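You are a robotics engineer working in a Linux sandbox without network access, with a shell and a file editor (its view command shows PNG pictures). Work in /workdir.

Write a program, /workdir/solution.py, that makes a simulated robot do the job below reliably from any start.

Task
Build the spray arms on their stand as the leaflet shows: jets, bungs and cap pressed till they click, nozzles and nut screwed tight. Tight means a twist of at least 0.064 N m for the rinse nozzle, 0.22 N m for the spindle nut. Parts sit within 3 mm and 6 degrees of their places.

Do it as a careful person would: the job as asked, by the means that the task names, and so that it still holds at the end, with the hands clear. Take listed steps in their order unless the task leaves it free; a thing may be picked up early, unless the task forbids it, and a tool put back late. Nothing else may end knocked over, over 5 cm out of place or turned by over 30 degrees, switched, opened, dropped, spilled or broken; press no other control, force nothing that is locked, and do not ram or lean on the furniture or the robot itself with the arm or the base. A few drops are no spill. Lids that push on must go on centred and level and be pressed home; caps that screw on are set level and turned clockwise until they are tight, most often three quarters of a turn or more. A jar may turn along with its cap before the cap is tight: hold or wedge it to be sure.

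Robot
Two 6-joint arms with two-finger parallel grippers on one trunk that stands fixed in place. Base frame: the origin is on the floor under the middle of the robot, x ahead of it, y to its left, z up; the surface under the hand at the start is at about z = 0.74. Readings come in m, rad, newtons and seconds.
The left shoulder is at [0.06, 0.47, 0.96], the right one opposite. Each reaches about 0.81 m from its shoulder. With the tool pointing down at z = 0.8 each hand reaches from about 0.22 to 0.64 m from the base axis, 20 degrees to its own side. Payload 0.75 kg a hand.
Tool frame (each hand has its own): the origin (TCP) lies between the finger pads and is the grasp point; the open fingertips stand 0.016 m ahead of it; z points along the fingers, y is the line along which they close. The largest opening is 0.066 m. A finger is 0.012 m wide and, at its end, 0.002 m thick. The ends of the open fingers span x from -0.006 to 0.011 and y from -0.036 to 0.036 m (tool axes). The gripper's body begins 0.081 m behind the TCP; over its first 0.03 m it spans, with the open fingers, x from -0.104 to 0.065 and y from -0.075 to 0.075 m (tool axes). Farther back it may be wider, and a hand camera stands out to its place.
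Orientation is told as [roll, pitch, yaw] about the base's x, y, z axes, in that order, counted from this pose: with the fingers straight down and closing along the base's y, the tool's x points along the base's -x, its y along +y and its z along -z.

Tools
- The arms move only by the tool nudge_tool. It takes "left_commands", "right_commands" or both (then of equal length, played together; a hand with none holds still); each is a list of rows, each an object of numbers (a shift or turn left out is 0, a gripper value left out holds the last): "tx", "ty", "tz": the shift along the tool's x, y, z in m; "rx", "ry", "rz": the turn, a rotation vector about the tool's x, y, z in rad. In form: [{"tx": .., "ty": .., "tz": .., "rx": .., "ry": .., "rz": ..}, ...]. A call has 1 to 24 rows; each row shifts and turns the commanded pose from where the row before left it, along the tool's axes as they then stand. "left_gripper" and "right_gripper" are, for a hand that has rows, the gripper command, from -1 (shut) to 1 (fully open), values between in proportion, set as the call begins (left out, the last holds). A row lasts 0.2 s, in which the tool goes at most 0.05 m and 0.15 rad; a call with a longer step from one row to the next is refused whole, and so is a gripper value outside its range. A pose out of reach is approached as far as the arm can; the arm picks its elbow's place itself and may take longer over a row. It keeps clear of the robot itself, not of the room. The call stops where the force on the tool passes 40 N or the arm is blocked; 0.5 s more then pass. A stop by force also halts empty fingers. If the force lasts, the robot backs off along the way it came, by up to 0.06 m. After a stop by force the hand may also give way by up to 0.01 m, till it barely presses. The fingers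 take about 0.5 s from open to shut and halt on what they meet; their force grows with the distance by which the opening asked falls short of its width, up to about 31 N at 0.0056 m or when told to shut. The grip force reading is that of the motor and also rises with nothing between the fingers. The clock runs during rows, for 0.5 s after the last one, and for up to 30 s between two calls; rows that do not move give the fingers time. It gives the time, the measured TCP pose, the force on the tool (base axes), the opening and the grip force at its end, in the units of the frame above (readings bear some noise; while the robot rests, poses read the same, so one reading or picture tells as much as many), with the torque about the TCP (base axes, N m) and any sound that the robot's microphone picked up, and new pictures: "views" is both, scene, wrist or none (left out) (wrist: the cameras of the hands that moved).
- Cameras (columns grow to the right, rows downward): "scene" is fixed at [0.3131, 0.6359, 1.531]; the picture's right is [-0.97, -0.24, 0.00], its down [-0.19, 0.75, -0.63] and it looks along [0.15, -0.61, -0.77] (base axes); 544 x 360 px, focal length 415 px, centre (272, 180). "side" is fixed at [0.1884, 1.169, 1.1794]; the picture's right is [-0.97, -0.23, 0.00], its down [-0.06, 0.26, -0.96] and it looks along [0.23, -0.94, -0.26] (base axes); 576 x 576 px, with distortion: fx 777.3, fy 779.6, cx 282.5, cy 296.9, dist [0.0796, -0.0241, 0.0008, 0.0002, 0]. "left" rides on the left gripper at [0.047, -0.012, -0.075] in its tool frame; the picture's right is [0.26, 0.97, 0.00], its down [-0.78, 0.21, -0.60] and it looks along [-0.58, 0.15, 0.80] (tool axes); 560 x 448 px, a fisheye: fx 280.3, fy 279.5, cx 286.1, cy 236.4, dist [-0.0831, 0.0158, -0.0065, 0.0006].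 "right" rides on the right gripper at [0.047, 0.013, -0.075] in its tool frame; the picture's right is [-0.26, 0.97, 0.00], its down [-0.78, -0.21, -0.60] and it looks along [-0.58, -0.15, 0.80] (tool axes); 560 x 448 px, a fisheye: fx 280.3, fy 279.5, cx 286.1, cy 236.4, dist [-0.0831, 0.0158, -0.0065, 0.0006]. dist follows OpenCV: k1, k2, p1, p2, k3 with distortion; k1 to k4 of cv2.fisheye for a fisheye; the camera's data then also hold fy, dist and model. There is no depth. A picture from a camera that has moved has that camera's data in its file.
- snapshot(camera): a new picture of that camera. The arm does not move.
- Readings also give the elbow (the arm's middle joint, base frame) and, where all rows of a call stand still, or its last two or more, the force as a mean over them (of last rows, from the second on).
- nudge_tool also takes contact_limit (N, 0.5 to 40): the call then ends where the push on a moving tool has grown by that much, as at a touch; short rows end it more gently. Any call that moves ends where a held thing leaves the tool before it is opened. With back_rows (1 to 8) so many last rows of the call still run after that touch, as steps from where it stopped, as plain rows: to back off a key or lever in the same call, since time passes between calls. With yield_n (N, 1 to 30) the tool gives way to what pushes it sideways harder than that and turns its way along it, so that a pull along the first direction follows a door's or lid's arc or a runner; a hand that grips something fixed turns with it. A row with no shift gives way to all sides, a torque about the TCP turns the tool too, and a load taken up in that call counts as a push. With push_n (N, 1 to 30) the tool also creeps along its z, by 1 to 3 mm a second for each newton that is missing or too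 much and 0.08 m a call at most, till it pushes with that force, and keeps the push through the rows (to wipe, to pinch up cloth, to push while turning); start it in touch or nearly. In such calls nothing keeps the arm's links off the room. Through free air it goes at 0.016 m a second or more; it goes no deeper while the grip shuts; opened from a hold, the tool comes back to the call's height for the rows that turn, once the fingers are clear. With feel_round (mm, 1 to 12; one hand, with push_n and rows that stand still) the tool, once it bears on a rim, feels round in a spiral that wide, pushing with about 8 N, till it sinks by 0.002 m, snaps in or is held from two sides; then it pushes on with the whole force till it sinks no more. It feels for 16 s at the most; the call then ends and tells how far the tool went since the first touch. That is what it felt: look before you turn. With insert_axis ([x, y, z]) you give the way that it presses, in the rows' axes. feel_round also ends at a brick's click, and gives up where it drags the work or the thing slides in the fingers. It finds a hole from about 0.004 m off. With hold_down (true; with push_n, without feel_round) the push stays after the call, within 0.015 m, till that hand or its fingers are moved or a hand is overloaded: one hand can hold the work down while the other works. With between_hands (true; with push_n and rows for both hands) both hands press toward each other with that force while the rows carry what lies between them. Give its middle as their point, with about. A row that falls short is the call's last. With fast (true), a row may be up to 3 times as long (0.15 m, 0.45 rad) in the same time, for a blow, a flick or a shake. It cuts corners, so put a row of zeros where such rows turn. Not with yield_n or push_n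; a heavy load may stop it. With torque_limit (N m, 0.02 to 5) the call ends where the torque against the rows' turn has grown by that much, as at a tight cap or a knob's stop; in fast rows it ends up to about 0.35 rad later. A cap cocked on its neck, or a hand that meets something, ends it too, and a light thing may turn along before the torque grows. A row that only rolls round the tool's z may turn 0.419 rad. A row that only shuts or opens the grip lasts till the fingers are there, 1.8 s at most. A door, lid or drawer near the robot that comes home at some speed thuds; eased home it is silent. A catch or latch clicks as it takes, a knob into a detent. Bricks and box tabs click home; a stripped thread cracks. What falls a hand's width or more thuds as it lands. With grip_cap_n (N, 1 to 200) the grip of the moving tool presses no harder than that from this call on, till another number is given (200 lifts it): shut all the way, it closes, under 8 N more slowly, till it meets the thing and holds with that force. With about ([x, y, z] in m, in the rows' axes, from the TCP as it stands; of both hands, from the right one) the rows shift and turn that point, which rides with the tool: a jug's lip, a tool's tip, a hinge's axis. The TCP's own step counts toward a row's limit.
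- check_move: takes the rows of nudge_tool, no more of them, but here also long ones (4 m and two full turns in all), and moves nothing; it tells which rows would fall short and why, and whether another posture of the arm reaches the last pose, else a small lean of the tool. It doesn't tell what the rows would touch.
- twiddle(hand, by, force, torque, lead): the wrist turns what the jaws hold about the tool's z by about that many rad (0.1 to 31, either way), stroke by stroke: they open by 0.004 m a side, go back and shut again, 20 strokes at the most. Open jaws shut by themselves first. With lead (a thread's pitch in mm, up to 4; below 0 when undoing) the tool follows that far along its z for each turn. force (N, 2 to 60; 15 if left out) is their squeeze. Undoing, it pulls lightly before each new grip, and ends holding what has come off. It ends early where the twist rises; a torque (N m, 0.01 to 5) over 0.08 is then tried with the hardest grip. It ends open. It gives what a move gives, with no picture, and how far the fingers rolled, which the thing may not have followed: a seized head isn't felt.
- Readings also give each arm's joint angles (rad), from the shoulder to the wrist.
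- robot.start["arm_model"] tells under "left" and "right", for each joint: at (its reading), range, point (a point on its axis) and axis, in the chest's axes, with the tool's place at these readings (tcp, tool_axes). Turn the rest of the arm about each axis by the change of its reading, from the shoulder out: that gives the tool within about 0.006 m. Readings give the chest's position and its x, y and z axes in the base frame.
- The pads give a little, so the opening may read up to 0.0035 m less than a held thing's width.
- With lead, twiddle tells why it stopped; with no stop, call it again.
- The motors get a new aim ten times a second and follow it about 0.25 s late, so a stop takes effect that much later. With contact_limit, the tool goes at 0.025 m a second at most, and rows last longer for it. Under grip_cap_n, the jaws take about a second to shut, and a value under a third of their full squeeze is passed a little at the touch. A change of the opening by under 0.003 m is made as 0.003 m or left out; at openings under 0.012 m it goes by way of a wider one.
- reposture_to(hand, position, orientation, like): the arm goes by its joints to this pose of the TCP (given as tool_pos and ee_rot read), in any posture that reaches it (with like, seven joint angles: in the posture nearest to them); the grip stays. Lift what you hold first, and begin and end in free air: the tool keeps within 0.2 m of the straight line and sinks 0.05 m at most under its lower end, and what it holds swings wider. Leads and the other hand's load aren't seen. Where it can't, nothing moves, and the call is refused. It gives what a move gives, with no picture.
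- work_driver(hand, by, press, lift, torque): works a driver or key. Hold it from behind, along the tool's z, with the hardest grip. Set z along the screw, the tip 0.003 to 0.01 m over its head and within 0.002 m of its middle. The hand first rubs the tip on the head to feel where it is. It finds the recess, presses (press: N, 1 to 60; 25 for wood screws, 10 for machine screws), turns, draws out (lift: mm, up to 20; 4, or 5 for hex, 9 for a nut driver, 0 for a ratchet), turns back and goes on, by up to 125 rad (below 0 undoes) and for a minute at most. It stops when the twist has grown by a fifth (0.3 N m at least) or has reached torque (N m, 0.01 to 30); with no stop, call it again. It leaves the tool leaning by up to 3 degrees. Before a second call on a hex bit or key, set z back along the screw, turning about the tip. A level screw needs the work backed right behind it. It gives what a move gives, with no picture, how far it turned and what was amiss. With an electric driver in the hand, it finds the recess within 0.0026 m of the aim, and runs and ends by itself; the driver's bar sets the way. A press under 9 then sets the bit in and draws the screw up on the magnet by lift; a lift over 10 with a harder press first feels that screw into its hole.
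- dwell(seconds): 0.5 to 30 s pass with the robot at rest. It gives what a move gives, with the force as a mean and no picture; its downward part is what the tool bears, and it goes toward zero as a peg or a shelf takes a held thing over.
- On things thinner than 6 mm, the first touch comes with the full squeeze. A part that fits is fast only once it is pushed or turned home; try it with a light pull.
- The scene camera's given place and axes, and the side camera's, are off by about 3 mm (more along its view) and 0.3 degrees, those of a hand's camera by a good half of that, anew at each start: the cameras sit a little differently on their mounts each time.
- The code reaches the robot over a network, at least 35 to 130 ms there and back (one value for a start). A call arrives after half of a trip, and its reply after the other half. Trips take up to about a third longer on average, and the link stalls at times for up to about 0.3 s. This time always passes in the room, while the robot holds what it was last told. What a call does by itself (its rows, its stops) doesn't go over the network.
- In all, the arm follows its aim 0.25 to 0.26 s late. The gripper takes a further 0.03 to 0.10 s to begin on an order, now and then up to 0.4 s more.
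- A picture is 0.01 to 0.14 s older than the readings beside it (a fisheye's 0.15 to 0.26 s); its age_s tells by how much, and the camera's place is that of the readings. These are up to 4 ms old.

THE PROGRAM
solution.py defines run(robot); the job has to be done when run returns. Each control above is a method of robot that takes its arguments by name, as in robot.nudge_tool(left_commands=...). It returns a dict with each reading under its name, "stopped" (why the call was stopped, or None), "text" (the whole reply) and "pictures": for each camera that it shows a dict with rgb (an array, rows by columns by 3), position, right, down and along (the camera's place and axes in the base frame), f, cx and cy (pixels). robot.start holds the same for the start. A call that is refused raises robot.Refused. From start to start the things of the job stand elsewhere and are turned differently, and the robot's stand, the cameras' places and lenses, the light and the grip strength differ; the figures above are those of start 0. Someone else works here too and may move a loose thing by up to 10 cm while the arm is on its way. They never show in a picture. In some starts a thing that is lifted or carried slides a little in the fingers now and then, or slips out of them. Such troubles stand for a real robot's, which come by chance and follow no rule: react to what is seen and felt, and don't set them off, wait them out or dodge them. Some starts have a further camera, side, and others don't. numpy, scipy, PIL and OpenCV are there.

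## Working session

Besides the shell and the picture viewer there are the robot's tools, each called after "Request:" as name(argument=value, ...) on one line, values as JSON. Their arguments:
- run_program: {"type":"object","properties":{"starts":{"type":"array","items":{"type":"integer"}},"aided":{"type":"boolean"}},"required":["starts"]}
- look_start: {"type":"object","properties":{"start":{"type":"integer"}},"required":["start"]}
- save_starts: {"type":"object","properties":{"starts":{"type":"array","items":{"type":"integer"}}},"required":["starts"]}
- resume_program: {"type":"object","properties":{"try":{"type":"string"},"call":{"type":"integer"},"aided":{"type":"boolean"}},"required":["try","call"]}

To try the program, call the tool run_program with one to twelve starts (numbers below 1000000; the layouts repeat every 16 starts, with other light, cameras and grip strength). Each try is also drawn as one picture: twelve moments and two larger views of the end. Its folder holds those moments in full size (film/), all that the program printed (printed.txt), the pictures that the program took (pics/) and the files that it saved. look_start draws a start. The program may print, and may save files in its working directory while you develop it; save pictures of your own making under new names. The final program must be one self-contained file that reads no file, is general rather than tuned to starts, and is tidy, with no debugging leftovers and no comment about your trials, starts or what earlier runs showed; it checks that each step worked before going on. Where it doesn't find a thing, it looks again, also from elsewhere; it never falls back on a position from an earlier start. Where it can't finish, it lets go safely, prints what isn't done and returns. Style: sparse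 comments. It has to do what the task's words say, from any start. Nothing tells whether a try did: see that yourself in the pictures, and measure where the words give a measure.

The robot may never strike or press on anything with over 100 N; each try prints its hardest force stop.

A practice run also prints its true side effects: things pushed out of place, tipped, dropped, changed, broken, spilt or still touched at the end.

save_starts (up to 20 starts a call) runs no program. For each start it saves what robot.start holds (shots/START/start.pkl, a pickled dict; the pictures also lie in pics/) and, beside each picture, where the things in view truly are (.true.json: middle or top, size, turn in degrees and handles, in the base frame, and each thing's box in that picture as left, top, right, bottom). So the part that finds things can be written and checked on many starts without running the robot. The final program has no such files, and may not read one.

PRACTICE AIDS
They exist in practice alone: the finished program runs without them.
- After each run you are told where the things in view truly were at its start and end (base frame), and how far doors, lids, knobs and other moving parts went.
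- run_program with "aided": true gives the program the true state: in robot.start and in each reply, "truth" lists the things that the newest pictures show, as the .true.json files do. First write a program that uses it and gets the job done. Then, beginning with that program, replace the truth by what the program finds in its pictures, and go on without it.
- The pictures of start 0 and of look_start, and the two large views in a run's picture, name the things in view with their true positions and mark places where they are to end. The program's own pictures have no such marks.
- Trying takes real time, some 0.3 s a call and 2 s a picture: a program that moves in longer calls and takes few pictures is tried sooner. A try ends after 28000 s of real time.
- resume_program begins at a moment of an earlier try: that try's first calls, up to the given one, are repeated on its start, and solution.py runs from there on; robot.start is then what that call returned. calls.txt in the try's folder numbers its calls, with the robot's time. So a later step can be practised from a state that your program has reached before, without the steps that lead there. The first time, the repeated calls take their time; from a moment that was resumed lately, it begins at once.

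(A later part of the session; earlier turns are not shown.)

```bash
cd /workdir && cat src/f_models.py src/i_world.py
```

```text
SPINDLE, SPINDLE_STEP = 121 * MM, 91.3 * MM


def finger_shape():
    s = Shape()
    for a, b, step, weight in (((-0.5, 0, 15.7), (7.2, 0, 15.7), 0.8, 1.5),
                               ((-2.42, 0.19, 13), (-23.4, 6, -45), 2, 1),
                               ((8.59, 3.01, 13.5), (16.89, 21, -28), 2, 1),
                               ((1.74, 1.95, -8), (-26.95, 6.16, -45), 3, 0.3),
                               ((2.99, 2.56, -8), (7.62, 4.54, -30), 3, 0.5)):
        s.line(np.array(a) * MM, np.array(b) * MM, step * MM, weight)
    return s


def stand_shape():
    """The low cradles lie on the x axis, the high ones on the y axis."""
    s = Shape()
    half, top = 110 * MM, 6 * MM
    corners = np.array([(1, 1, 0), (-1, 1, 0), (-1, -1, 0), (1, -1, 0), (1, 1, 0)]) * half
    s.path(corners + EZ * top, step=5 * MM)
    s.path(corners, step=5 * MM, weight=0.4)
    s.box(corners[2], corners[0] + EZ * top)
    s.column((0, 0), (half, half), 0, top)
    for u, v, wide, outer, inner, seat, ear in ((EX, EY, 21.3, 21.7, 17.4, 30, 39.7), (EY, EX, 15.4, 15.9, 11.2, 68, 77.8)):
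        for end in (-1, 1):
            def at(a, b, z):
                return (end * u * (89.25 + 5.85 * a) + v * b + EZ * z) * MM
            s.box(at(-1, -wide, 6), at(1, wide, seat))
            s.column(at(0, 0, 0), at(1, outer, 0) - at(0, 0, 0), 0, ear * MM)
            for k in (-1, 1):
                s.box(at(-1, k * wide, seat), at(1, k * (inner + wide) / 2, (seat + ear) / 2))
                for b, z, weight in ((outer, ear, 1), (inner, seat, 1), (wide, 6, 0.5)):
                    s.line(at(-1, k * b, z), at(1, k * b, z), 3 * MM, weight)
                s.line(at(k, -inner, seat), at(k, inner, seat))
                s.line(at(k, -wide, 6), at(k, wide, 6), weight=0.5)
                for a in (-1, 1):
                    s.path([at(a, k * wide, 6), at(a, k * wide, seat), at(a, k * outer, ear), at(a, k * inner, seat)])
    s.drum(21.6 * MM, top, 21.6 * MM, 18.5 * MM, n=3, weight=0.5)
    s.drum(19.2 * MM, 18.5 * MM, 19.2 * MM, 22.4 * MM, n=0)
    s.drum(5.85 * MM, 22.4 * MM, 5.85 * MM, 91.3 * MM, n=16, weight=0.5)
    s.drum(4.9 * MM, 91.3 * MM, 4.9 * MM, 119.8 * MM, n=8, weight=0.5)
    for r, z, n, weight in ((21.6, 6, 24, 0.5), (21.6, 18.5, 24, 0.5), (19.2, 22.5, 36, 1), (5.85, 91.3, 12, 0.5),
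                            (3.9, 120.7, 12, 1)):
        s.circle(r * MM, z * MM, n=n, weight=weight)
    s.column((0, 0), (0, 0), 21.6 * MM, 23 * MM)
    s.column((0, 0), (0, 0), 5.85 * MM, SPINDLE)
    return s


def lathe(profile, marks=(), faint=()):
    """A round thing from its outline (radius, height in mm) and further circles that show on it."""
    s = Shape()
    outline = np.array(profile) * MM
    for (r0, z0), (r1, z1) in zip(outline, outline[1:]):
        if z1 > z0:
            s.drum(r0, z0, r1, z1, n=int((z1 - z0) / (1.8 * MM)))
    for k, (r, z) in enumerate(list(profile) + list(marks)):
        s.circle(r * MM, z * MM, n=int(np.clip(3 * r, 10, 32)), weight=0.25 if k in faint else 1.0)
    return s


def bar(length, width, height, holes):
    s = Shape()
    x, y, h = length / 2 * MM, width / 2 * MM, height * MM
    corners = np.array([(x, y, 0), (-x, y, 0), (-x, -y, 0), (x, -y, 0), (x, y, 0)])
    s.box(corners[2], corners[0] + EZ * h)
    s.column((0, 0), (x, y), 0, h)
    s.path(corners + EZ * h, step=5 * MM)
    s.path(corners, step=5 * MM, weight=0.3)
    s.circle(6.3 * MM, h, n=16)
    for at, r in holes:
        for end in (-1, 1):
            s.circle(r * MM, h, (end * at * MM, 0), n=14)
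    return s


def tray(collars, pegs=()):
    s = Shape()
    x, y, r, z = 163 * MM, 99.7 * MM, 13 * MM, 4.5 * MM
    for k, (u, v) in enumerate(((1, 1), (-1, 1), (-1, -1), (1, -1))):
        s.circle(r, z, (u * (x - r), v * (y - r)), 4, arc=(k * np.pi / 2, (k + 1) * np.pi / 2))
    s.box((-x, -y, 0), (x, y, 4 * MM))
    s.column((0, 0), (x, y), 0, 4 * MM)
    for k in (-1, 1):
        s.line((r - x, k * y, z), (x - r, k * y, z), 7 * MM)
        s.line((k * x, r - y, z), (k * x, y - r, z), 7 * MM)
        s.column((0, k * (y - 2.5 * MM)), (x - 3 * MM, 0), 3 * MM, 11 * MM)
        s.column((k * (x - 2.5 * MM), 0), (0, y - 3 * MM), 3 * MM, 11 * MM)
    for a, b, outer, inner in np.reshape(collars, (-1, 4)) * MM:
        s.drum(outer, 4 * MM, outer, 13 * MM, (a, b), 0)
        s.column((a, b), (0, 0), outer, 13 * MM)
        s.circle(outer, 13 * MM, (a, b), 14, 0.6)
        s.circle(inner, 13 * MM, (a, b), 10, 0.6)
        s.circle(outer, 4 * MM, (a, b), 14, 0.3)
    for at in np.reshape(pegs, (-1, 2)) * MM:
        s.column(at, (0, 0), 13 * MM, 11 * MM)
        s.column(at, (0, 0), 5 * MM, 17 * MM)
    return s


class Kind:
    """A kind of thing, with sizes in mm and its frame in the middle of its underside.

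    It is gripped at the height hold, and sits higher by loose until it is pressed till it clicks (N) or screwed tight (N m).
    """

    def __init__(self, name, colour, shape, width, height, length=0, hold=0, stem=0, bore=0, squeeze=7, loose=0, pitch=0,
                 weight=0, click=0, tight=0):
        self.name, self.colour, self.shape, self.weight, self.click, self.tight = name, colour, shape, weight, click, tight
        self.width, self.height, self.length, self.hold, self.stem, self.bore, self.squeeze, self.loose, self.pitch = (
            v * MM for v in (width, height, length, hold, stem, bore, squeeze, loose, pitch))
        self.middle = frame(EZ * self.height / 2)


def plug(tip, stem, head, crown, marks=()):
    return lathe([(tip, 0), (stem, 2.4), (stem, 8), (head, 8), (head, 19), (crown, 21)], marks, [1])


JET = Kind("jet", "blue", plug(2.8, 4.1, 7.45, 5.5, [(2.4, 21)]), 15, 21, hold=15.5, stem=8, loose=1.4, click=20)
BUNG = Kind("bung", "black", plug(4.5, 5.8, 10.9, 9), 22, 21, hold=15.5, stem=8, loose=1.4, click=20)
NOZZLE = Kind("nozzle", "brass", plug(2.6, 3.9, 9.45, 7.5, [(1, 21)]), 19, 21, hold=15.5, stem=8, loose=2.8, pitch=1,
              tight=0.064)
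RING = Kind("ring", "white", lathe([(16, 0), (16, 8)], [(6.4, 8)]), 32, 8, hold=4, bore=12.8)
SPACER = Kind("spacer", "grey", lathe([(10.6, 0), (10.6, 20)], [(6.8, 20)], [0]), 21.5, 20, hold=10, bore=13.6)
NUT = Kind("nut", "black", lathe([(14, 0), (14, 4), (17.3, 4), (17.3, 15.3), (16.3, 16)], [(5.5, 16)], [0, 1, 3]), 35, 16,
           hold=10, squeeze=6, loose=9.5, pitch=1.6, tight=0.22)
CAP = Kind("cap", "red", lathe([(8.8, 0), (8.8, 8.4), (9, 12.4), (7, 14.4), (3, 15.8)], (), [3, 4]), 18, 16, hold=6.5,
           squeeze=3.6, loose=1, click=11)
WIDE = Kind("wide arm", (-1, 0, 1), bar(300, 32.3, 18, [(40, 4.3), (72, 4.3), (104, 4.3), (136, 6.1)]), 32, 18, 300,
            hold=8, weight=4.6)
NARROW = Kind("narrow arm", (-1, 0, 1), bar(264, 20.2, 14, [(58, 4.1), (118, 4.1)]), 20, 14, 264, hold=6.5, weight=2)
STAND = Kind("stand", (-1, 0, 0.8), stand_shape(), 220, 6, 220)
TRAY = Kind("tray", (1, -1.4, 0), tray([]), 200, 4, 326)
TRAYS = (Kind("tray", None, tray([(x, y, 8.6, 4.7) for x in (-75, -25, 25) for y in (-59.5, -14.5)]
                                 + [(80, y, 10.5, 6.6) for y in (-59.5, -14.5)]), 200, 4, 326),
         Kind("tray", None, tray([(x, y, 8.1, 4.5) for x in (-100, -55) for y in (60, 12)], [(0, 64), (0, 10)]), 200, 4, 326))


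class Thing:
    """A thing and its pose. trust is 0 where that is a guess, 1 where it was seen from afar and 2 from close by."""

    def __init__(self, kind, T, trust=1):
        self.kind, self.T, self.trust = kind, T, trust

    @property
    def middle(self):
        return apply(self.T, EZ * self.kind.height / 2)

    @property
    def lying(self):
        return abs(self.T[2, 2]) < 0.6

    @property
    def bottom(self):
        return apply(self.T, self.kind.shape.points)[:, 2].min()

    @property
    def level_axis(self):
        """Its axis as it would be on a level floor."""
        return along(heading(self.T[:3, 2])) if self.lying else EZ * np.sign(self.T[2, 2])

    def rested(self):
        """The same thing, set level if it nearly is."""
        R = turn_between(self.T[:3, 2], self.level_axis)
        if norm(turn_of(R)) > 0.1:
            return self
        return Thing(self.kind, frame(self.middle, R @ self.T[:3, :3]) @ inv(self.kind.middle), self.trust)

    def columns(self):
        """Rows of x, y, heading, half length, half width, rounding and top."""
        kind, (x, y, z) = self.kind, self.middle
        if kind.length:
            rows = np.array(kind.shape.columns)
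            rows[:, :2] = apply(self.T, rows[:, :3])[:, :2]
            rows[:, 2] = heading(self.T[:3, 0])
            rows[:, 6] += self.T[2, 3] + abs(self.T[2, 0]) * kind.length / 2
            return rows
        r, h = kind.width / 2, kind.height / 2
        if self.lying:
            return np.array([(x, y, heading(self.T[:3, 2]), h - 3 * MM, r - 3 * MM, 3 * MM, z + r)])
        return np.array([(x, y, 0, 0, 0, r, z + h)])


def beside(columns, P):
    """The level distance of each point from each column, negative inside."""
    x, y, yaw, a, b, r, _ = columns.T.astype(P.dtype)
    dx, dy = P[..., :1] - x, P[..., 1:2] - y
    u, v = np.abs(dx * np.cos(yaw) + dy * np.sin(yaw)) - a, np.abs(dy * np.cos(yaw) - dx * np.sin(yaw)) - b
    return outside(u, v) - r


def outside(u, v):
    return np.sqrt(np.maximum(u, 0) ** 2 + np.maximum(v, 0) ** 2) + np.minimum(np.maximum(u, v), 0)
class Goal:
    """A part's place on the stand: on the spindle, or in a hole of the bar that is its carrier."""

    def __init__(self, kind, z, yaw=0.0, x=0, carrier=None):
        self.kind, self.carrier = kind, carrier
        self.local = flat(x * MM, 0, z * MM, yaw)
        self.entry = kind.stem if carrier else SPINDLE - z * MM
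        self.filled, self.done, self.proud, self.presses = False, False, 0.0, 0


def leaflet():
    wide, narrow = Goal(WIDE, 32), Goal(NARROW, 70, np.pi / 2)
    return [[Goal(RING, 24)], [wide],
            [Goal(JET, 10, x=k * x, carrier=wide) for x in (40, 72, 104) for k in (-1, 1)],
            [Goal(BUNG, 10, x=k * 136, carrier=wide) for k in (-1, 1)],
            [Goal(SPACER, 50)], [narrow],
            [Goal(NOZZLE, 6, x=k * x, carrier=narrow) for x in (58, 118) for k in (-1, 1)],
            [Goal(RING, 84)], [Goal(NUT, 92)], [Goal(CAP, 111)]]


def hand_balls(opening, held=None):
    """Balls (x, y, z, radius in the tool's frame) that enclose the fingers, the gripper's body and what is held."""
    finger = [(x, side * (y + opening / 2 / MM), z, r) for side in (-1, 1) for z, y, r, xs in (
        (14.6, 1.1, 1.1, (-0.5, 3.4, 7.3)), (10, 2.4, 2.3, (-1.5, 3.3, 8)), (3, 4.4, 3.5, (-3, 2.5, 8)),
        (-6, 7, 5, (-5, 1.5, 8)), (-18, 10.5, 7.5, (-8, 0.5, 9)), (-34, 14.5, 10, (-13, -1, 11)),
        (-52, 15, 11, (-18, -1, 16)), (-70, 15, 11, (-18, -1, 16))) for x in xs]
    body = [(x, y, -91, 14) for x in np.linspace(-96, 57, 8) for y in np.linspace(-67, 67, 7)]
    balls = np.array(finger + body + [(47, -12, -80, 14), (47, 12, -80, 14), (0, 0, -150, 60), (0, 0, -200, 60)]) * MM
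    if held:
        kind = held.kind
        xs = np.linspace(-0.5, 0.5, 15 if kind.length else 1) * kind.length
        centres = apply(held.T, np.outer(xs, EX) + EZ * kind.height / 2)
        balls = np.vstack([balls, np.c_[centres, 0.55 * max(kind.width, kind.height) + 0.1 * np.abs(xs)]])
    return balls


class World:
    """What is known of the table and the things on it."""

    CELL = 4 * MM
    XS, YS = np.arange(0.1, 0.95, CELL), np.arange(-0.75, 0.75, CELL)

    def __init__(self):
        self.stand, self.trays, self.loose, self.phantoms = None, [], [], []
        self.steps = leaflet()
        self.goals = [goal for step in self.steps for goal in step]
        self.inland = self.leeway = np.ones((len(self.XS), len(self.YS)), np.float32)

    def pose(self, goal):
        return (self.pose(goal.carrier) if goal.carrier else self.stand.T) @ goal.local

    def seated(self, goal):
        return Thing(goal.kind, raised(self.pose(goal), goal.proud))

    def columns(self, without=None):
        things = [self.stand] + self.trays + [self.seated(g) for g in self.goals if g.filled] + self.loose
        return np.vstack([np.zeros((0, 7))] + [t.columns() for t in things if t and t is not without])

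    def floor(self, P, kind=None):
        """The height of the table, tray or plate, or of a ring's peg."""
        columns = np.vstack([thing.columns() for thing in [self.stand] + self.trays])
        broad = (columns[:, 4] > 50 * MM) | ((columns[:, 5] == 13 * MM) & (kind is RING))
        return np.where(beside(columns[broad], P) < 0, columns[broad, 6], TABLE).max(-1)

    def lookup(self, chart, P):
        i, j = (np.clip(np.round((P[..., k] - v[0]) / self.CELL), 0, len(v) - 1).astype(int)
                for k, v in enumerate((self.XS, self.YS)))
        return chart[i, j]

    def map_table(self, eyes):
        """Charts how far each spot lies from the end of the bare table, and from what stands on its far side."""
        P = sheet(self.XS, self.YS, TABLE)
        (wood,), seen = chart(eyes, P, ["wood"])
        ours = beside(np.vstack([t.columns()[:1] for t in [self.stand] + self.trays]), P).min(-1) < 8 * MM
        other = ndimage.binary_opening(np.pad(((wood < 0.55) | (seen < 0.003)) & ~ours, 6, "edge"), np.ones((11, 11)))
        other = other[6:-6, 6:-6]
        tall = other & (P[..., 0] > 0.58) & (np.abs(P[..., 1]) < 0.4) | (P[..., 0] > 0.9)
        self.inland, self.leeway = ((ndimage.distance_transform_edt(~m) - ndimage.distance_transform_edt(m)) * self.CELL
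                                    for m in (other, tall))

    def clearance(self, T, balls, without=None):
        """The least gap between the balls, at each of the tool poses, and anything else."""
        C = (balls[:, :3] @ T[:, :3, :3].transpose(0, 2, 1) + T[:, None, :3, 3] + EZ * 2 * MM).astype(np.float32)
        radius, height = np.broadcast_to(np.float32(balls[:, 3]), C.shape[:2]), C[..., 2] - TABLE
        gaps = np.minimum(height, self.lookup(self.leeway, C) + 0.3 * height + 10 * MM) - radius
        columns = self.columns(without)
        for column in columns[beside(columns, T[:, :3, 3]).min(0, initial=1) < 0.25]:
            near = C[..., 2] - radius < column[6] + 25 * MM
            P = C[near]
            gaps[near] = np.minimum(gaps[near], outside(beside(column[None], P)[:, 0], P[:, 2] - column[6]) - radius[near])
        return gaps.min(1)

    def shade(self, eye):
        """Masks the fingers, and all that stands higher than a loose part."""
        solids = eye.arm.fingers(eye.opening)
        for x, y, yaw, a, b, r, top in self.columns():
            if top > TABLE + 33 * MM:
                corners = np.stack(grid((-a - r, a + r), (-b - r, b + r), (TABLE + 25 * MM, top)), 1)
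                C = apply(inv(eye.T) @ flat(x, y, 0, yaw), corners)
                solids += [C] * int(C[:, 2].min() > 5 * MM)
        eye.mask(solids)

    def fit_stand(self, eye, T, shift, sway=1.0, covers=(), without=None):
        """Fits the stand, with what is built on it, near the pose T. It may be off by shift, the camera by sway.

        The fit's frames are the poses of the stand and the bars as the arm finds them in its present posture.
        """
        filled = [g for g in self.goals if g.filled and g is not without]
        bars = [g for g in filled if g.kind.length]
        shapes = [kind.shape.with_parts((g.kind.shape, g.local[:3, 3] + EZ * g.proud) for g in filled
                                        if g.carrier is carrier and g not in bars)
                  for carrier, kind in [(None, STAND)] + [(g, g.kind) for g in bars]]

        def pose(x, k):
            S = inv(moved(eye.T, x[:6])) @ T @ flat(x[6], x[7], 0, x[8])
            return S @ bars[k - 1].local @ flat(*x[5 + 4 * k:9 + 4 * k]) if k else S

        def others(x, k):
            return [(shape, pose(x, i)) for i, shape in enumerate(shapes) if i != k] + list(covers)

        sights = [Sight(eye, shape, lambda x, k=k: pose(x, k), lambda x, k=k: others(x, k)) for k, shape in enumerate(shapes)]
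        spread = [2 * MM * sway] * 3 + [0.008 * sway] * 3 + [shift, shift, 6 * shift]
        fit = Fit(sights, spread + [0.5 * MM, 0.5 * MM, 1.2 * MM, 0.012] * len(bars)).search().refine()
        fit.T = T @ flat(fit.x[6], fit.x[7], 0, fit.x[8])
        fit.frames = {carrier: eye.T @ pose(fit.x, k) for k, carrier in enumerate([None] + bars)}
        fit.covers = others(fit.x, None)
        return fit

    def find_stand(self, eye, sway=1.0):
        """Its pose anywhere in the picture, turned the way nearest to how it last stood."""
        last = heading(self.stand.T[:3, 0]) if self.stand else 0.0
        fits = [self.fit_stand(eye, flat(*T[:3, 3], last + wrap(heading(T[:3, 0]) + k * np.pi / 2 - last, np.pi)),
                               5 * MM, sway) for T in plate_places([eye], STAND, 3) for k in (0, 1)]
        fit = max(fits, key=lambda fit: fit.share * (fit.count > 100))
        return Thing(STAND, fit.T) if fit.share > 0.62 and fit.count > 100 else None

    def find_trays(self, eyes):
        def collars(views, kind, T):
            fit = fit_in(views, kind, T, (MM, MM, MM, 0.002, 0.002, 0.005), 600)
            return np.concatenate([s.hit[s.weight == 0.6] for s in fit.sights] + [[0]]).mean(), kind, fit.T

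        found = []
        for T in plate_places(eyes, TRAY, 5):
            views = best_views(eyes, T[:3, 3], 3)
            rim = fit_in(views, TRAY, T, (4 * MM, 4 * MM, 2 * MM, 0.005, 0.005, 0.03))
            if rim.share > 0.72 and rim.count > 130 and all(norm(rim.T[:3, 3] - f[0][2][:3, 3]) > 0.15 for f in found):
                found.append([max((collars(views, kind, rim.T @ frame(R=spin(2, a))) for a in (0, np.pi)),
                                  key=lambda c: c[0]) for kind in TRAYS])
            if len(found) == 2:
                break
        best = max(([f[k] for f, k in zip(found, order)] for order in ((0, 1), (1, 0))), key=lambda c: sum(t[0] for t in c))
        if len(best) >= len(self.trays):
            self.trays = [Thing(kind, flat(*T[:2, 3], TABLE, heading(T[:3, 0]))) for _, kind, T in best]

    def find_bar(self, eyes, kind):
        fits = [fit_in(best_views(eyes, T[:3, 3], 3), kind, raised(T, self.floor(T[:3, 3]) - TABLE),
                       (4 * MM, 4 * MM, 2 * MM, 0.02, 0.02, 0.03)) for T in plate_places(eyes, kind, 3)]
        fit = max(fits, key=lambda fit: fit.share * (fit.count > 150))
        return [Thing(kind, fit.T)] if fit.share > 0.75 and fit.count > 150 else []

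    def find_round(self, eyes, kind, P, like, count):
        """Up to so many more parts of the kind on the sheet P; the doubtful ones come last."""
        allowed, found = self.lookup(self.inland, P) > 5 * MM, []
        for column in self.columns():
            if column[6] > TABLE + 17.5 * MM:
                allowed &= beside(column[None], np.float32(P))[..., 0] > 2 * MM
        charts = [lambda z=z: circle_scores(eyes, P + EZ * z * MM, kind) for z in {SPACER: [7], RING: [5, -5]}.get(kind, [])]
        for score in (make() for make in charts + [lambda: blob_scores(like, kind.width / 2 / (P[1, 0, 0] - P[0, 0, 0]))]):
            for p in peaks(score * allowed, 7, count + 4):
                sure = [part for _, part in found if part.trust]
                views = best_views(eyes, P[p], 3)
                if len(sure) == count:
                    return sure
                if score[p] < 0.15 or not views or any(
                        norm((P[p] - t.middle)[:2]) < 0.45 * t.kind.width for t in sure + self.mistakes(kind)):
                    continue
                fit = identify(views, kind, P[p], self.floor(P[p], kind))
                part = Thing(kind, fit.T, int(credible(fit, kind))).rested()
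                rivals = [t for _, t in found] + [t for t in self.loose if t.kind is kind]
                if credible(fit, kind, 0.15) and all(norm(part.middle - t.middle) > 0.7 * kind.width for t in rivals):
                    found.append((fit.score + part.trust, part))
        return [part for _, part in sorted(found, key=lambda f: -f[0])][:count]

    def mistakes(self, kind):
        return [thing for thing in self.phantoms if thing.kind is kind]

    def wanted(self, kind):
        return sum(g.kind is kind and not g.filled for g in self.goals)

    def find_parts(self, eyes):
        """Lists the loose parts anew."""
        self.loose = []
        for eye in eyes:
            self.shade(eye)
        for kind in (WIDE, NARROW):
            self.loose += self.find_bar(eyes, kind) if self.wanted(kind) else []
        P = sheet(np.arange(0.2, 0.8, 1.5 * MM), np.arange(-0.62, 0.56, 1.5 * MM), TABLE + 14 * MM)
        kinds = [kind for kind in (JET, NOZZLE, CAP, NUT, BUNG, RING, SPACER) if self.wanted(kind)]
        for kind, like in zip(kinds, chart(eyes, P, [kind.colour for kind in kinds])[0]):
            self.loose += self.find_round(eyes, kind, P, like, self.wanted(kind))

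    def find_again(self, eyes, part):
        """Replaces a loose part by what the pictures show at or near its place."""
        kind, (x, y, _) = part.kind, part.middle
        self.loose.remove(part)
        for eye in eyes:
            self.shade(eye)
        if kind.length:
            found = self.find_bar(eyes, kind)
        else:
            fit = identify(eyes, kind, part.middle, self.floor(part.middle, kind), part.T[:3, 2])
            found = [Thing(kind, fit.T).rested()]
            if not credible(fit, kind, 0.08) or any(norm(found[0].middle - t.middle) < 0.7 * kind.width for t in self.loose):
                steps = np.arange(-0.13, 0.13, 1.5 * MM)
                P = sheet(x + steps, y + steps, TABLE + 14 * MM)
                found = [t for t in self.find_round(eyes, kind, P, chart(eyes, P, [kind.colour])[0][0], 1) if t.trust]
        self.loose += [Thing(kind, t.T, 2) for t in found]
        self.phantoms += [] if found else [part]


def credible(fit, kind, mercy=0.0):
    return fit.count > 25 and fit.share > 0.68 - mercy and fit.cover > (-0.4 if kind is SPACER else 0.15) - 2 * mercy
```

```bash
cd /workdir && cat src/j_plan.py exp/dbg.py build.py ld.py
```

```text
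PAD = np.array([3.4, 0, 12.2]) * MM
OPEN, PLAY, HOVER = 66 * MM, 8 * MM, 35 * MM
YAWS, TILTS = np.arange(-180, 180, 10) * DEG, np.arange(-60, 61, 5) * DEG
PITCHES = 72
REGRIP = 3.0


def ease(world, arm, T, opening, without=None, lift=HOVER):
    """What speaks against each of the tool poses: its lean, and a lack of room or of reach."""
    q = arm.joints(T)
    slack = np.minimum(arm.chain.slack(q), arm.chain.slack(arm.joints(raised(T, lift))))
    cost, able = np.full(len(T), np.inf), slack > 0.04
    room = world.clearance(T[able], hand_balls(opening), without) / (1.5 * MM)
    cost[able] = (np.where(room > -1, 3 * np.exp(-np.maximum(room, -1)), np.inf) + 0.03 / slack[able]
                  + 2 * np.arccos(np.clip(-T[able, 2, 2], -1, 1)) ** 2 + 0.02 * q[able, 5] ** 2)
    return cost


def way_to(world, arm, goal, balls):
    """Joint positions that lead up, across and down to the pose, no higher than is needed."""
    ways = []
    for level in np.arange(min(arm.pose[2, 3], goal[2, 3]), 1.06, 0.02):
        up, over = (raised(T, max(level - T[2, 3], 0)) for T in (arm.pose, goal))
        rise = arm.line(up, 0.035) if level > arm.pose[2, 3] + MM else []
        across = arm.arc(over, start=(rise or [arm.q])[-1])
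        poses = np.array([arm.pose_at(q) for q in np.linspace((rise or [arm.q])[-1], across[-1], 2 * len(across) + 2)])
        room = world.clearance(poses, balls).min() - 0.6 * MM * len(across)
        ways.append((room, rise + across + (arm.line(goal, 0.025, across[-1]) if level > goal[2, 3] + MM else [])))
        if room > 9 * MM:
            break
    return max(ways, key=lambda way: way[0])[1] if ways else arm.arc(goal)


def outlook(world, arm, point, offset, turned=0.0, tilt=0.1, high=False, held=None):
    """A free tool pose in which the point lies about at the offset, turned so far from facing away from the shoulder."""
    yaw, lean, scale = grid(np.arange(-3, 3.1, 0.1), np.arange(-0.5, 0.9, 0.05), (1, 1.3, 1.7, 2.3))
    R = attitude(heading(point - arm.chain.shoulder) + turned + yaw, lean)
    T = tool_at(point, R, np.outer(scale, offset))
    able = (arm.chain.slack(arm.joints(T)) > 0.12) & (((T[:, 2, 3] > 0.885) & (T[:, 0, 3] < 0.55)) | (not high))
    T = T[able][np.argsort((yaw ** 2 + 4 * (lean - tilt) ** 2 + 3 * (scale - 1))[able])]
    for first in range(0, len(T), 200):
        some = T[first:first + 200]
        free = some[world.clearance(some, hand_balls(OPEN, held)) > 12 * MM]
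        if len(free):
            return free[0]
    raise Trouble("there is no place to look from")


def grip_of(axis):
    """Numbers the ways of holding a part, by its axis in the tool's frame. The last two hold it by its ends."""
    pitch = np.round(np.arctan2(-axis[..., 0], -axis[..., 2]) * PITCHES / (2 * np.pi)).astype(int) % PITCHES
    return np.where(np.abs(axis[..., 1]) > 0.7, PITCHES + (axis[..., 1] > 0), pitch)


def span(kind, grip):
    return kind.height if grip >= PITCHES else kind.width


def pad_points(thing, tilt):
    """Where the pads take hold of the thing, with the fingertips clear of what it rests on."""
    point = np.tile(apply(thing.T, EZ * thing.kind.hold), (len(tilt), 1))
    support = thing.bottom + thing.kind.stem * (thing.T[2, 2] > 0.6)
    point[:, 2] = np.maximum(point[:, 2], support + (1.8 + 3.5 * np.cos(tilt) + 5 * np.abs(np.sin(tilt))) * MM)
    return point


def grasps(thing):
    """The tool poses that can hold the thing, and their grips' numbers."""
    if thing.lying:
        yaws = heading(thing.T[:3, 2]) + np.arange(4) * np.pi / 2
    else:
        yaws = heading(thing.T[:3, 0]) + np.arange(2) * np.pi if thing.kind.length else YAWS
    yaw, tilt = grid(yaws, TILTS)
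    R = turn_between(thing.level_axis, thing.T[:3, 2]) @ attitude(yaw, tilt)
    grips, point = grip_of(thing.T[:3, 2] @ R), pad_points(thing, tilt)
    point[grips >= PITCHES, :2] = thing.middle[:2]
    return tool_at(point, R, PAD), grips


class Station:
    """A pose in which a part rests, with each arm's best grasp of it there for each grip."""

    def __init__(self, world, arms, thing, lift=HOVER):
        self.thing, (self.tools, grips) = thing, grasps(thing)
        self.cost, self.choice = np.full((2, PITCHES + 2), np.inf), np.zeros((2, PITCHES + 2), int)
        for k, arm in enumerate(arms):
            cost = np.full(len(grips), np.inf)
            for some in filter(np.any, (grips < PITCHES, grips >= PITCHES)):
                cost[some] = ease(world, arm, self.tools[some], span(thing.kind, grips[some][0]) + PLAY, thing, lift)
            order = np.argsort(-cost)
            self.cost[k, grips[order]], self.choice[k, grips[order]] = cost[order], order
        self.toll, self.way_in = self.cost.copy(), self.choice.copy()
        # a part may be laid down a little aslant
        for shift in (-3, -2, -1, 1, 2, 3) * bool(thing.lying):
            near = np.r_[np.roll(np.arange(PITCHES), shift), PITCHES, PITCHES + 1]
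            better = self.cost[:, near] + 0.1 * shift ** 2 < self.toll
            self.toll[better] = self.cost[:, near][better] + 0.1 * shift ** 2
            self.way_in[better] = self.choice[:, near][better]


def legs(starts, ends):
    """The cost of taking a part from each station to each other, and the number of the best arm and grip for that."""
    total = np.array([s.cost.ravel() for s in starts])[:, None] + np.array([s.toll.ravel() for s in ends])
    return total.min(2), total.argmin(2)


def stopovers(world, arms, kind):
    """Stations on free spots, where a round part can be set down to be taken anew."""
    P = sheet(np.arange(0.24, 0.62, 0.008), np.arange(-0.5, 0.5, 0.008), TABLE).reshape(-1, 3)
    P[:, 2], columns = world.floor(P), world.columns()
    apart = beside(columns, P)
    room = np.where(columns[:, 4] > 50 * MM, np.abs(apart), apart).min(1)
    room = np.minimum(room, world.lookup(world.inland, P) - 20 * MM) - kind.width / 2
    worth = 5 * np.minimum(room, 35 * MM) - 10 * (room < 10 * MM) + 0.04 * (P[:, 2] > TABLE)
    stations = []
    for x, y in ((0.38, 0.38), (0.4, 0.24), (0.3, 0.1), (0.3, -0.1), (0.4, -0.24), (0.38, -0.38)):
        k = (worth - np.hypot(P[:, 0] - x, P[:, 1] - y)).argmax()
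        for R, height in postures(kind):
            if R[2, 2] > -0.5 and worth[k] > 0:
                stations.append(Station(world, arms, Thing(kind, frame(P[k] + EZ * height, R) @ inv(kind.middle), 0)))
                stations[-1].toll += 1.5 * (kind.stem > 0 and R[2, 2] > 0.5) + 20 * max(35 * MM - room[k], 0)
    return stations


def next_move(world, arms, parts, goals):
    """The arm, the part's station, the grip, and the goal or else the stopover to which to take it."""
    kind = goals[0].kind
    starts = [Station(world, arms, part) for part in parts]
    ends = [Station(world, arms, Thing(kind, world.pose(goal)), goal.entry + 12 * MM) for goal in goals]
    cost, how = legs(starts, ends)
    via = np.full(cost.shape, -1)
    if not kind.length and cost[linear_sum_assignment(np.minimum(cost, 99))].max() > REGRIP + 2:
        stops = stopovers(world, arms, kind)
        if stops:
            onward, between, (there, first) = legs(stops, ends)[0], legs(stops, stops)[0], legs(starts, stops)
            for _ in range(2):
                onward = np.minimum(onward, (between[:, :, None] + REGRIP + onward).min(1))
            total = there[:, :, None] + REGRIP + onward
            via = np.where(total.min(1) < cost, total.argmin(1), -1)
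            cost, how = np.minimum(cost, total.min(1)), np.where(via < 0, how, np.take_along_axis(first, via, 1))
    pair = min(zip(*linear_sum_assignment(np.minimum(cost, 99))), key=lambda pair: cost[pair])
    if cost[pair] == np.inf:
        return None
    k, grip = divmod(how[pair], PITCHES + 2)
    return arms[k], starts[pair[0]], grip, goals[pair[1]] if via[pair] < 0 else stops[via[pair]]


def best_stroke(world, arms, thing, at_hand):
    """The arm, the tool's tilt, and the first and last heading of the stroke that turns the thing best."""
    options = []
    for arm in arms:
        for tilt in TILTS[np.abs(TILTS) < 0.9]:
            T = tool_at(pad_points(thing, np.array([tilt])), attitude(YAWS, tilt), PAD)
            q = arm.joints(T)
            good = (ease(world, arm, T, thing.kind.width + 1.4 * PLAY) < 2 * tilt ** 2 + 1.3) & (q[:, 4] > 0.4)
            linked = np.tile(good & np.roll(good, -1) & (np.abs(np.roll(q, -1, 0) - q).max(1) < 0.45), 2)
            for run, in ndimage.find_objects(ndimage.label(linked)[0]):
                length = (run.stop - run.start) * 10 * DEG
                low = YAWS[run.start % len(YAWS)]
                options.append(((1 + 3 / length) * (1 + 2 * tilt ** 2) - 0.2 * (arm is at_hand), arm, tilt, low + length, low))
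    if not options:
        raise Trouble(f"no hand can turn the {thing.kind.name}")
    return min(options, key=lambda option: option[0])[1:]


def strain(world, arms, S):
    """How far the tools would have to lean to build on the stand, at each of its poses S."""
    total = 0
    for goal in world.goals:
        kind, T = goal.kind, S @ inv(world.stand.T) @ world.pose(goal)
        parts = [part.middle for part in world.loose if part.kind is kind] or [world.stand.middle]
        offs = [(T[..., :3, 3] - arm.chain.shoulder) * (1, 1, 0) for arm in arms]
        leans = np.maximum(norm(offs, axis=-1) - 0.565, 0) / 0.21
        if kind.length:
            leans = leans / np.maximum(np.abs((unit(np.array(offs)) * T[..., :3, 0]).sum(-1)), 0.25)
        lean = leans[int(np.mean(parts, 0)[1] < 0)]
        total = total + np.minimum(lean ** 2 + 20 * np.maximum(lean - 0.62, 0) ** 2, 1.5 + 3 * leans.min(0) ** 2)
        total = total + 3 * (kind.pitch > 0) * leans.min(0) ** 2 + 0.15 * ramp(world.lookup(world.inland, T[..., 3]), 0.01, -0.02)
    return total


def stand_room(world, S):
    """For poses of the stand: the plate's least gap to the things around, and to the loose parts alone."""
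    side = np.linspace(-1, 1, 9)[:-1]
    rim = np.vstack([np.c_[side, np.ones(8), 0 * side] @ spin(2, k * np.pi / 2) for k in range(4)]) * STAND.width / 2
    P = np.float32(rim @ S[..., :3, :3].swapaxes(-1, -2) + S[..., None, :3, 3])
    room = np.minimum(world.lookup(world.inland, P) + 20 * MM, world.lookup(world.leeway, P)).min(-1)
    parts = np.ones(S.shape[:-2])
    for thing in world.trays + world.loose:
        if beside(world.stand.columns()[:1], thing.middle)[0] > 0:
            apart = beside(thing.columns()[:1], P).min((-2, -1))
            room = np.minimum(room, apart)
            parts = parts if thing in world.trays else np.minimum(parts, apart)
    return room, parts


def best_haul(world, arms, first_heading):
    """The arm, and the first and last tool pose of the pull on a cradle that helps most; None if none helps."""
    def worth(S):
        room, parts = stand_room(world, S)
        return room, strain(world, arms, S) + 30 * np.maximum(35 * MM - parts, 0)

    start, options = world.stand.T, []
    room, now = worth(start)
    shifts = np.stack(grid(np.arange(-0.18, 0.07, 0.012), np.arange(-0.12, 0.121, 0.012), [0]), 1)
    for k in range(4):
        handle = along(k * np.pi / 2) * 89.25 * MM + EZ * (55 if k % 2 else 22) * MM
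        yaws, poses = np.full(len(shifts), heading(start[:3, 0])), []
        for share in np.arange(1, 7) / 6:
            # the stand trails its handle
            yaws = yaws + np.cross(spin(2, yaws) @ handle, shifts / 6)[:, 2] / 0.0275
            poses.append(tool_at(apply(start, handle) + shifts * share, spin(2, yaws), handle))
        rooms, costs = worth(np.array(poses))
        free = (rooms.min(0) > min(room - 2 * MM, 8 * MM)) & (rooms[-1] > min(room, 8 * MM))
        free &= np.abs(wrap(yaws - first_heading, np.pi)) < 24 * DEG
        cost = np.where(free, costs[-1] + 2 * norm(shifts, axis=1) + 1.5 * np.abs(yaws - heading(start[:3, 0])), np.inf)
        grasp = tool_at(handle, attitude(*grid((k + np.array([-1, 1])) * np.pi / 2, TILTS[5:-5])), PAD)
        for arm in arms:
            first = ease(world, arm, start @ grasp, 30 * MM)
            last = poses[-1][:, None] @ grasp
            q = arm.joints(last)
            able = (arm.chain.slack(q) > 0.08) & (np.abs(q - arm.joints(start @ grasp)).max(-1) < 1.5)
            total = np.where(able, cost[:, None] + 0.3 * first, np.inf)
            i, j = np.unravel_index(total.argmin(), total.shape)
            options.append((total[i, j], arm, start @ grasp[j], last[i, j]))
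    best = min(options, key=lambda option: option[0])
    return best[1:] if best[0] < now - 0.25 else None
import pickle,time,sys,os,traceback,functools
np.set_printoptions(precision=1,suppress=True,linewidth=250)
class D: calls=0; depth=0; job=None; t=0; quiet=0; n=0; truth=[]; log=None; pic=0
def say(*a): print('  '*D.depth+' '.join(map(str,a)),file=D.log,flush=True)
def names():
    g=globals(); out={id(v):k for k,v in g.items() if isinstance(v,Kind) or (isinstance(v,type) and v.__module__==Kind.__module__)}
    out.update({id(t):'TRAYS[%d]'%i for i,t in enumerate(TRAYS)}); return out
class Pk(pickle.Pickler):
    def persistent_id(s,o):
        if o is D.robot: return 'D.robot'
        if isinstance(o,dict) and 'rgb' in o: return 'None'
        return s.names.get(id(o))
class Un(pickle.Unpickler):
    def persistent_load(s,k): return eval(k)
def dump(o,f):
    with open(f,'wb') as h: p=Pk(h); p.names=names(); p.dump(o)
def tiltof(T): return round(np.arcsin(np.clip(-T[2,0],-1,1))/DEG)
def nice(v):
    if isinstance(v,Arm): return v.side[0].upper()
    if isinstance(v,Goal): return 'goal %s x%d z%d'%(v.kind.name,v.local[0,3]*1e3,v.local[2,3]*1e3)
    if isinstance(v,Thing): return '%s(%.0f,%.0f,%.0f t%.0f h%.0f tr%d)'%(v.kind.name,*v.middle*1e3,np.arccos(np.clip(v.T[2,2],-1,1))/DEG,heading(v.T[:3,2 if v.lying else 0])/DEG,v.trust)
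    if isinstance(v,Station): return nice(v.thing)
    if isinstance(v,Kind): return v.name
    if isinstance(v,np.ndarray) and v.shape==(4,4): return '[%.0f,%.0f,%.0f y%.0f t%d]'%(*v[:3,3]*1e3,heading(v[:3,1])/DEG-90,tiltof(v))
    if isinstance(v,(list,tuple)): return '['+','.join(map(nice,v[:8]))+']' if len(v)<9 else '[%d]'%len(v)
    if isinstance(v,(Eye,Fit,World)): return ''
    if isinstance(v,np.ndarray): return str(v*1e3)
    if isinstance(v,float): return '%.3g'%v
    return str(v)
def traced(owner,name,after=None,quiet=False):
    f=getattr(owner,name) if owner else globals()[name]
    @functools.wraps(f)
    def g(*a,**k):
        say('%s %s  @%d %.0fs'%(name,' '.join(nice(v) for v in a[bool(owner):]),D.calls,D.t)); D.depth+=1; D.quiet+=quiet
        try:
            r=f(*a,**k)
            if after: after(r,*a)
            return r
        except Exception as e:
            if not hasattr(e,'told'): e.told=1; say('!!',type(e).__name__,str(e)[:300])
            raise
        finally: D.depth-=1; D.quiet-=quiet
    if owner: setattr(owner,name,g)
    else: globals()[name]=g
def overlay(fit,name):
    eye=fit.sights[0].eye; pts=[]
    for g in fit.sights:
        if g.eye is eye and hasattr(g,'hit') and len(g.hit)==len(g.P) and len(g.P): pts+=list(zip(g.pixels(fit.x),g.hit))
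    if not pts: return
    U=np.array([p[0] for p in pts]); lo=np.maximum(U.min(0)-25,0).astype(int); hi=np.minimum(U.max(0)+25,eye.size).astype(int); s=min(400/max(hi-lo),4)
    im=cv2.resize(eye.tone[lo[1]:hi[1],lo[0]:hi[0],::-1],None,fx=s,fy=s,interpolation=cv2.INTER_CUBIC)
    for uv,hit in pts: cv2.circle(im,tuple(np.round((uv-lo+.5)*s*4-2).astype(int).tolist()),4,(0,230,0) if hit else (0,0,255),-1,cv2.LINE_AA,2)
    cv2.imwrite(name,im)
_refine=Fit.refine
def refine(s,*a):
    _refine(s,*a)
    if not D.quiet:
        f=sys._getframe(1); who=f.f_code.co_name
        if who in('fit_in','fitted'): who=f.f_back.f_code.co_name
        D.pic+=1; say('fit#%d %s %.2f %d'%(D.pic,who,s.share,s.count),s.x[:(9 if who=='fit_stand' else 6)]*1e3,(s.x[9:]*1e3 if who=='fit_stand' and len(s.x)>9 else ''))
        if s.share<.68 or who=='examine': overlay(s,'f%03d_%s.jpg'%(D.pic,who))
    return s
Fit.refine=refine
def spy(robot):
    class Spy:
        Refused=robot.Refused; start=robot.start
        def __getattr__(s,name):
            def call(**k):
                D.calls+=1; r=getattr(robot,name)(**k); D.t=r.get('time',D.t)
                if r.get('truth'): D.truth=r['truth']
                if r.get('heard') or r.get('stopped'): say('heard',r.get('heard'),'stopped',str(r.get('stopped'))[:160],'@%d'%D.calls)
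                extra=[l for l in r['text'].split('\n') if 'short' in l or 'reach' in l]
                if extra: say('text',extra[0][:200])
                return r
            return call
    return Spy()
def truth_near(kind,p,r=.02):
    return [(np.round(np.array(t['centre'])*1e3,1).tolist(),t['tilt'],t['yaw']) for t in D.truth if kind.name.split()[0] in t['name'] and norm(np.array(t['centre'][:2])-p[:2])<r]
def hand(a): r=a.reply; return 'w%.1f g%.0f F%s'%(a.opening*1e3,r[a.side+'_grip_force'],np.round(r[a.side+'_contact_force']))
_twist=Arm.twist
def twist(a):
    t=_twist(a); say('twist %.3f'%t,hand(a),(apply(a.pose,PAD)-D.point)*1e3); return t
Arm.twist=twist
_settle=Arm.settle
def settle(a,point,goal,*k):
    c=D.calls; first=(goal-apply(a.pose,point))*1e3; D.point=goal; m=_settle(a,point,goal,*k); say('settle',first,'->',m*1e3,D.calls-c); return m
Arm.settle=settle
_lead_to=Arm.lead_to
def lead_to(a,*k):
    p=apply(a.pose,PAD); _lead_to(a,*k); say('lead',(apply(a.pose,PAD)-p)*1e3,hand(a))
Arm.lead_to=lead_to
_grip=Arm.grip
def grip(a,o,*k,**kw): _grip(a,o,*k,**kw); say('grip %.1f'%(o*1e3),hand(a))
Arm.grip=grip
def parts(r,j,*a): say('stand',nice(j.world.stand),'trays',nice(j.world.trays)); say(' '.join(nice(t) for t in j.world.loose))
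traced(Hands,'survey',parts,True); traced(Hands,'search',parts,True)
traced(Hands,'inspect',lambda r,j,p:say('->',nice(j.world.loose[-1:]),'lost' if p in j.world.phantoms else ''),True)
traced(Hands,'seek_stand',lambda r,j,*a:say('->',nice(j.world.stand)),True)
traced(Hands,'pick',lambda r,j,a,s,g:say('->',r,nice(a.pose),'cost %.1f'%s.cost[j.arms.index(a),g]))
traced(Hands,'set_down'); traced(Hands,'recover')
traced(Job,'haul',lambda r,j:say('->',nice(j.world.stand),'strain %.1f'%strain(j.world,j.arms,j.world.stand.T))); traced(Job,'pull'); traced(Job,'place'); traced(Job,'press_again'); traced(Job,'screw'); traced(Arm,'feel_down')
traced(Job,'insert',lambda r,j,a,g,seat,f:say('->',r,apply(inv(seat)@a.pose,j.held.T[:3,3])*1e3,nice(a.pose),hand(a)))
traced(Job,'examine',lambda r,j,a,g:say('=> filled',g.filled,'done',g.done,'proud %.1f'%(g.proud*1e3),truth_near(g.kind,j.world.seated(g).middle)))
traced(None,'best_stroke',lambda r,*a:say('->',nice(r)))
traced(None,'best_haul',lambda r,*a:say('->',nice(r)))
_attempt=Job.attempt
def attempt(j,action,*a):
    D.n+=1; dump((j,D.calls,D.pic),'s%03d.pkl'%D.n); say('--- s%03d call %d t %.0f cpu %.0f'%(D.n,D.calls,D.t,time.process_time())); return _attempt(j,action,*a)
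Job.attempt=attempt
RESUME=None
def run(robot):
    D.log=open('log.txt','w'); D.robot=spy(robot)
    try:
        if RESUME:
            job,D.calls,D.pic=Un(open('/workdir/runs/%s/s%03d.pkl'%RESUME,'rb')).load(); D.n=RESUME[1]-1
            job.survey=lambda:None
            if RESUME[1]>2: job.haul=lambda:None
            Job.survey,Job.haul=job.__dict__.pop('survey') and (lambda s:None),(lambda s:None) if job.__dict__.pop('haul',0) else Job.haul
        else: job=Job(D.robot)
        job.build(); job.attempt(job.park)
        undone=[g.kind.name for g in job.world.goals if not g.done]; say('END',undone,D.t); print('undone',undone,'t %.0f'%D.t)
    except Exception:
        say(traceback.format_exc()); print(traceback.format_exc()[-600:])
import glob,sys
parts=[open(f).read().rstrip('\n')+'\n' for f in sorted(glob.glob('/workdir/src/[a-y]*.py'))]
parts+=[open(f).read() for f in sys.argv[1:]]
open('/workdir/solution.py','w').write('\n\n'.join(parts))
import pickle,sys,importlib.util
def load(run,n,mod=None):
    if mod is None:
        spec=importlib.util.spec_from_file_location('sol_'+run,'/workdir/runs/%s/solution.py'%run); mod=importlib.util.module_from_spec(spec); spec.loader.exec_module(mod)
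    class Un(pickle.Unpickler):
        def persistent_load(s,k): return None if k=='D.robot' else eval(k,mod.__dict__)
        def find_class(s,m,name): return getattr(mod,name) if hasattr(mod,name) and m not in('numpy',) and not m.startswith('numpy') else super().find_class(m,name)
    return Un(open('/workdir/runs/%s/s%03d.pkl'%(run,n),'rb')).load()[0],mod
```

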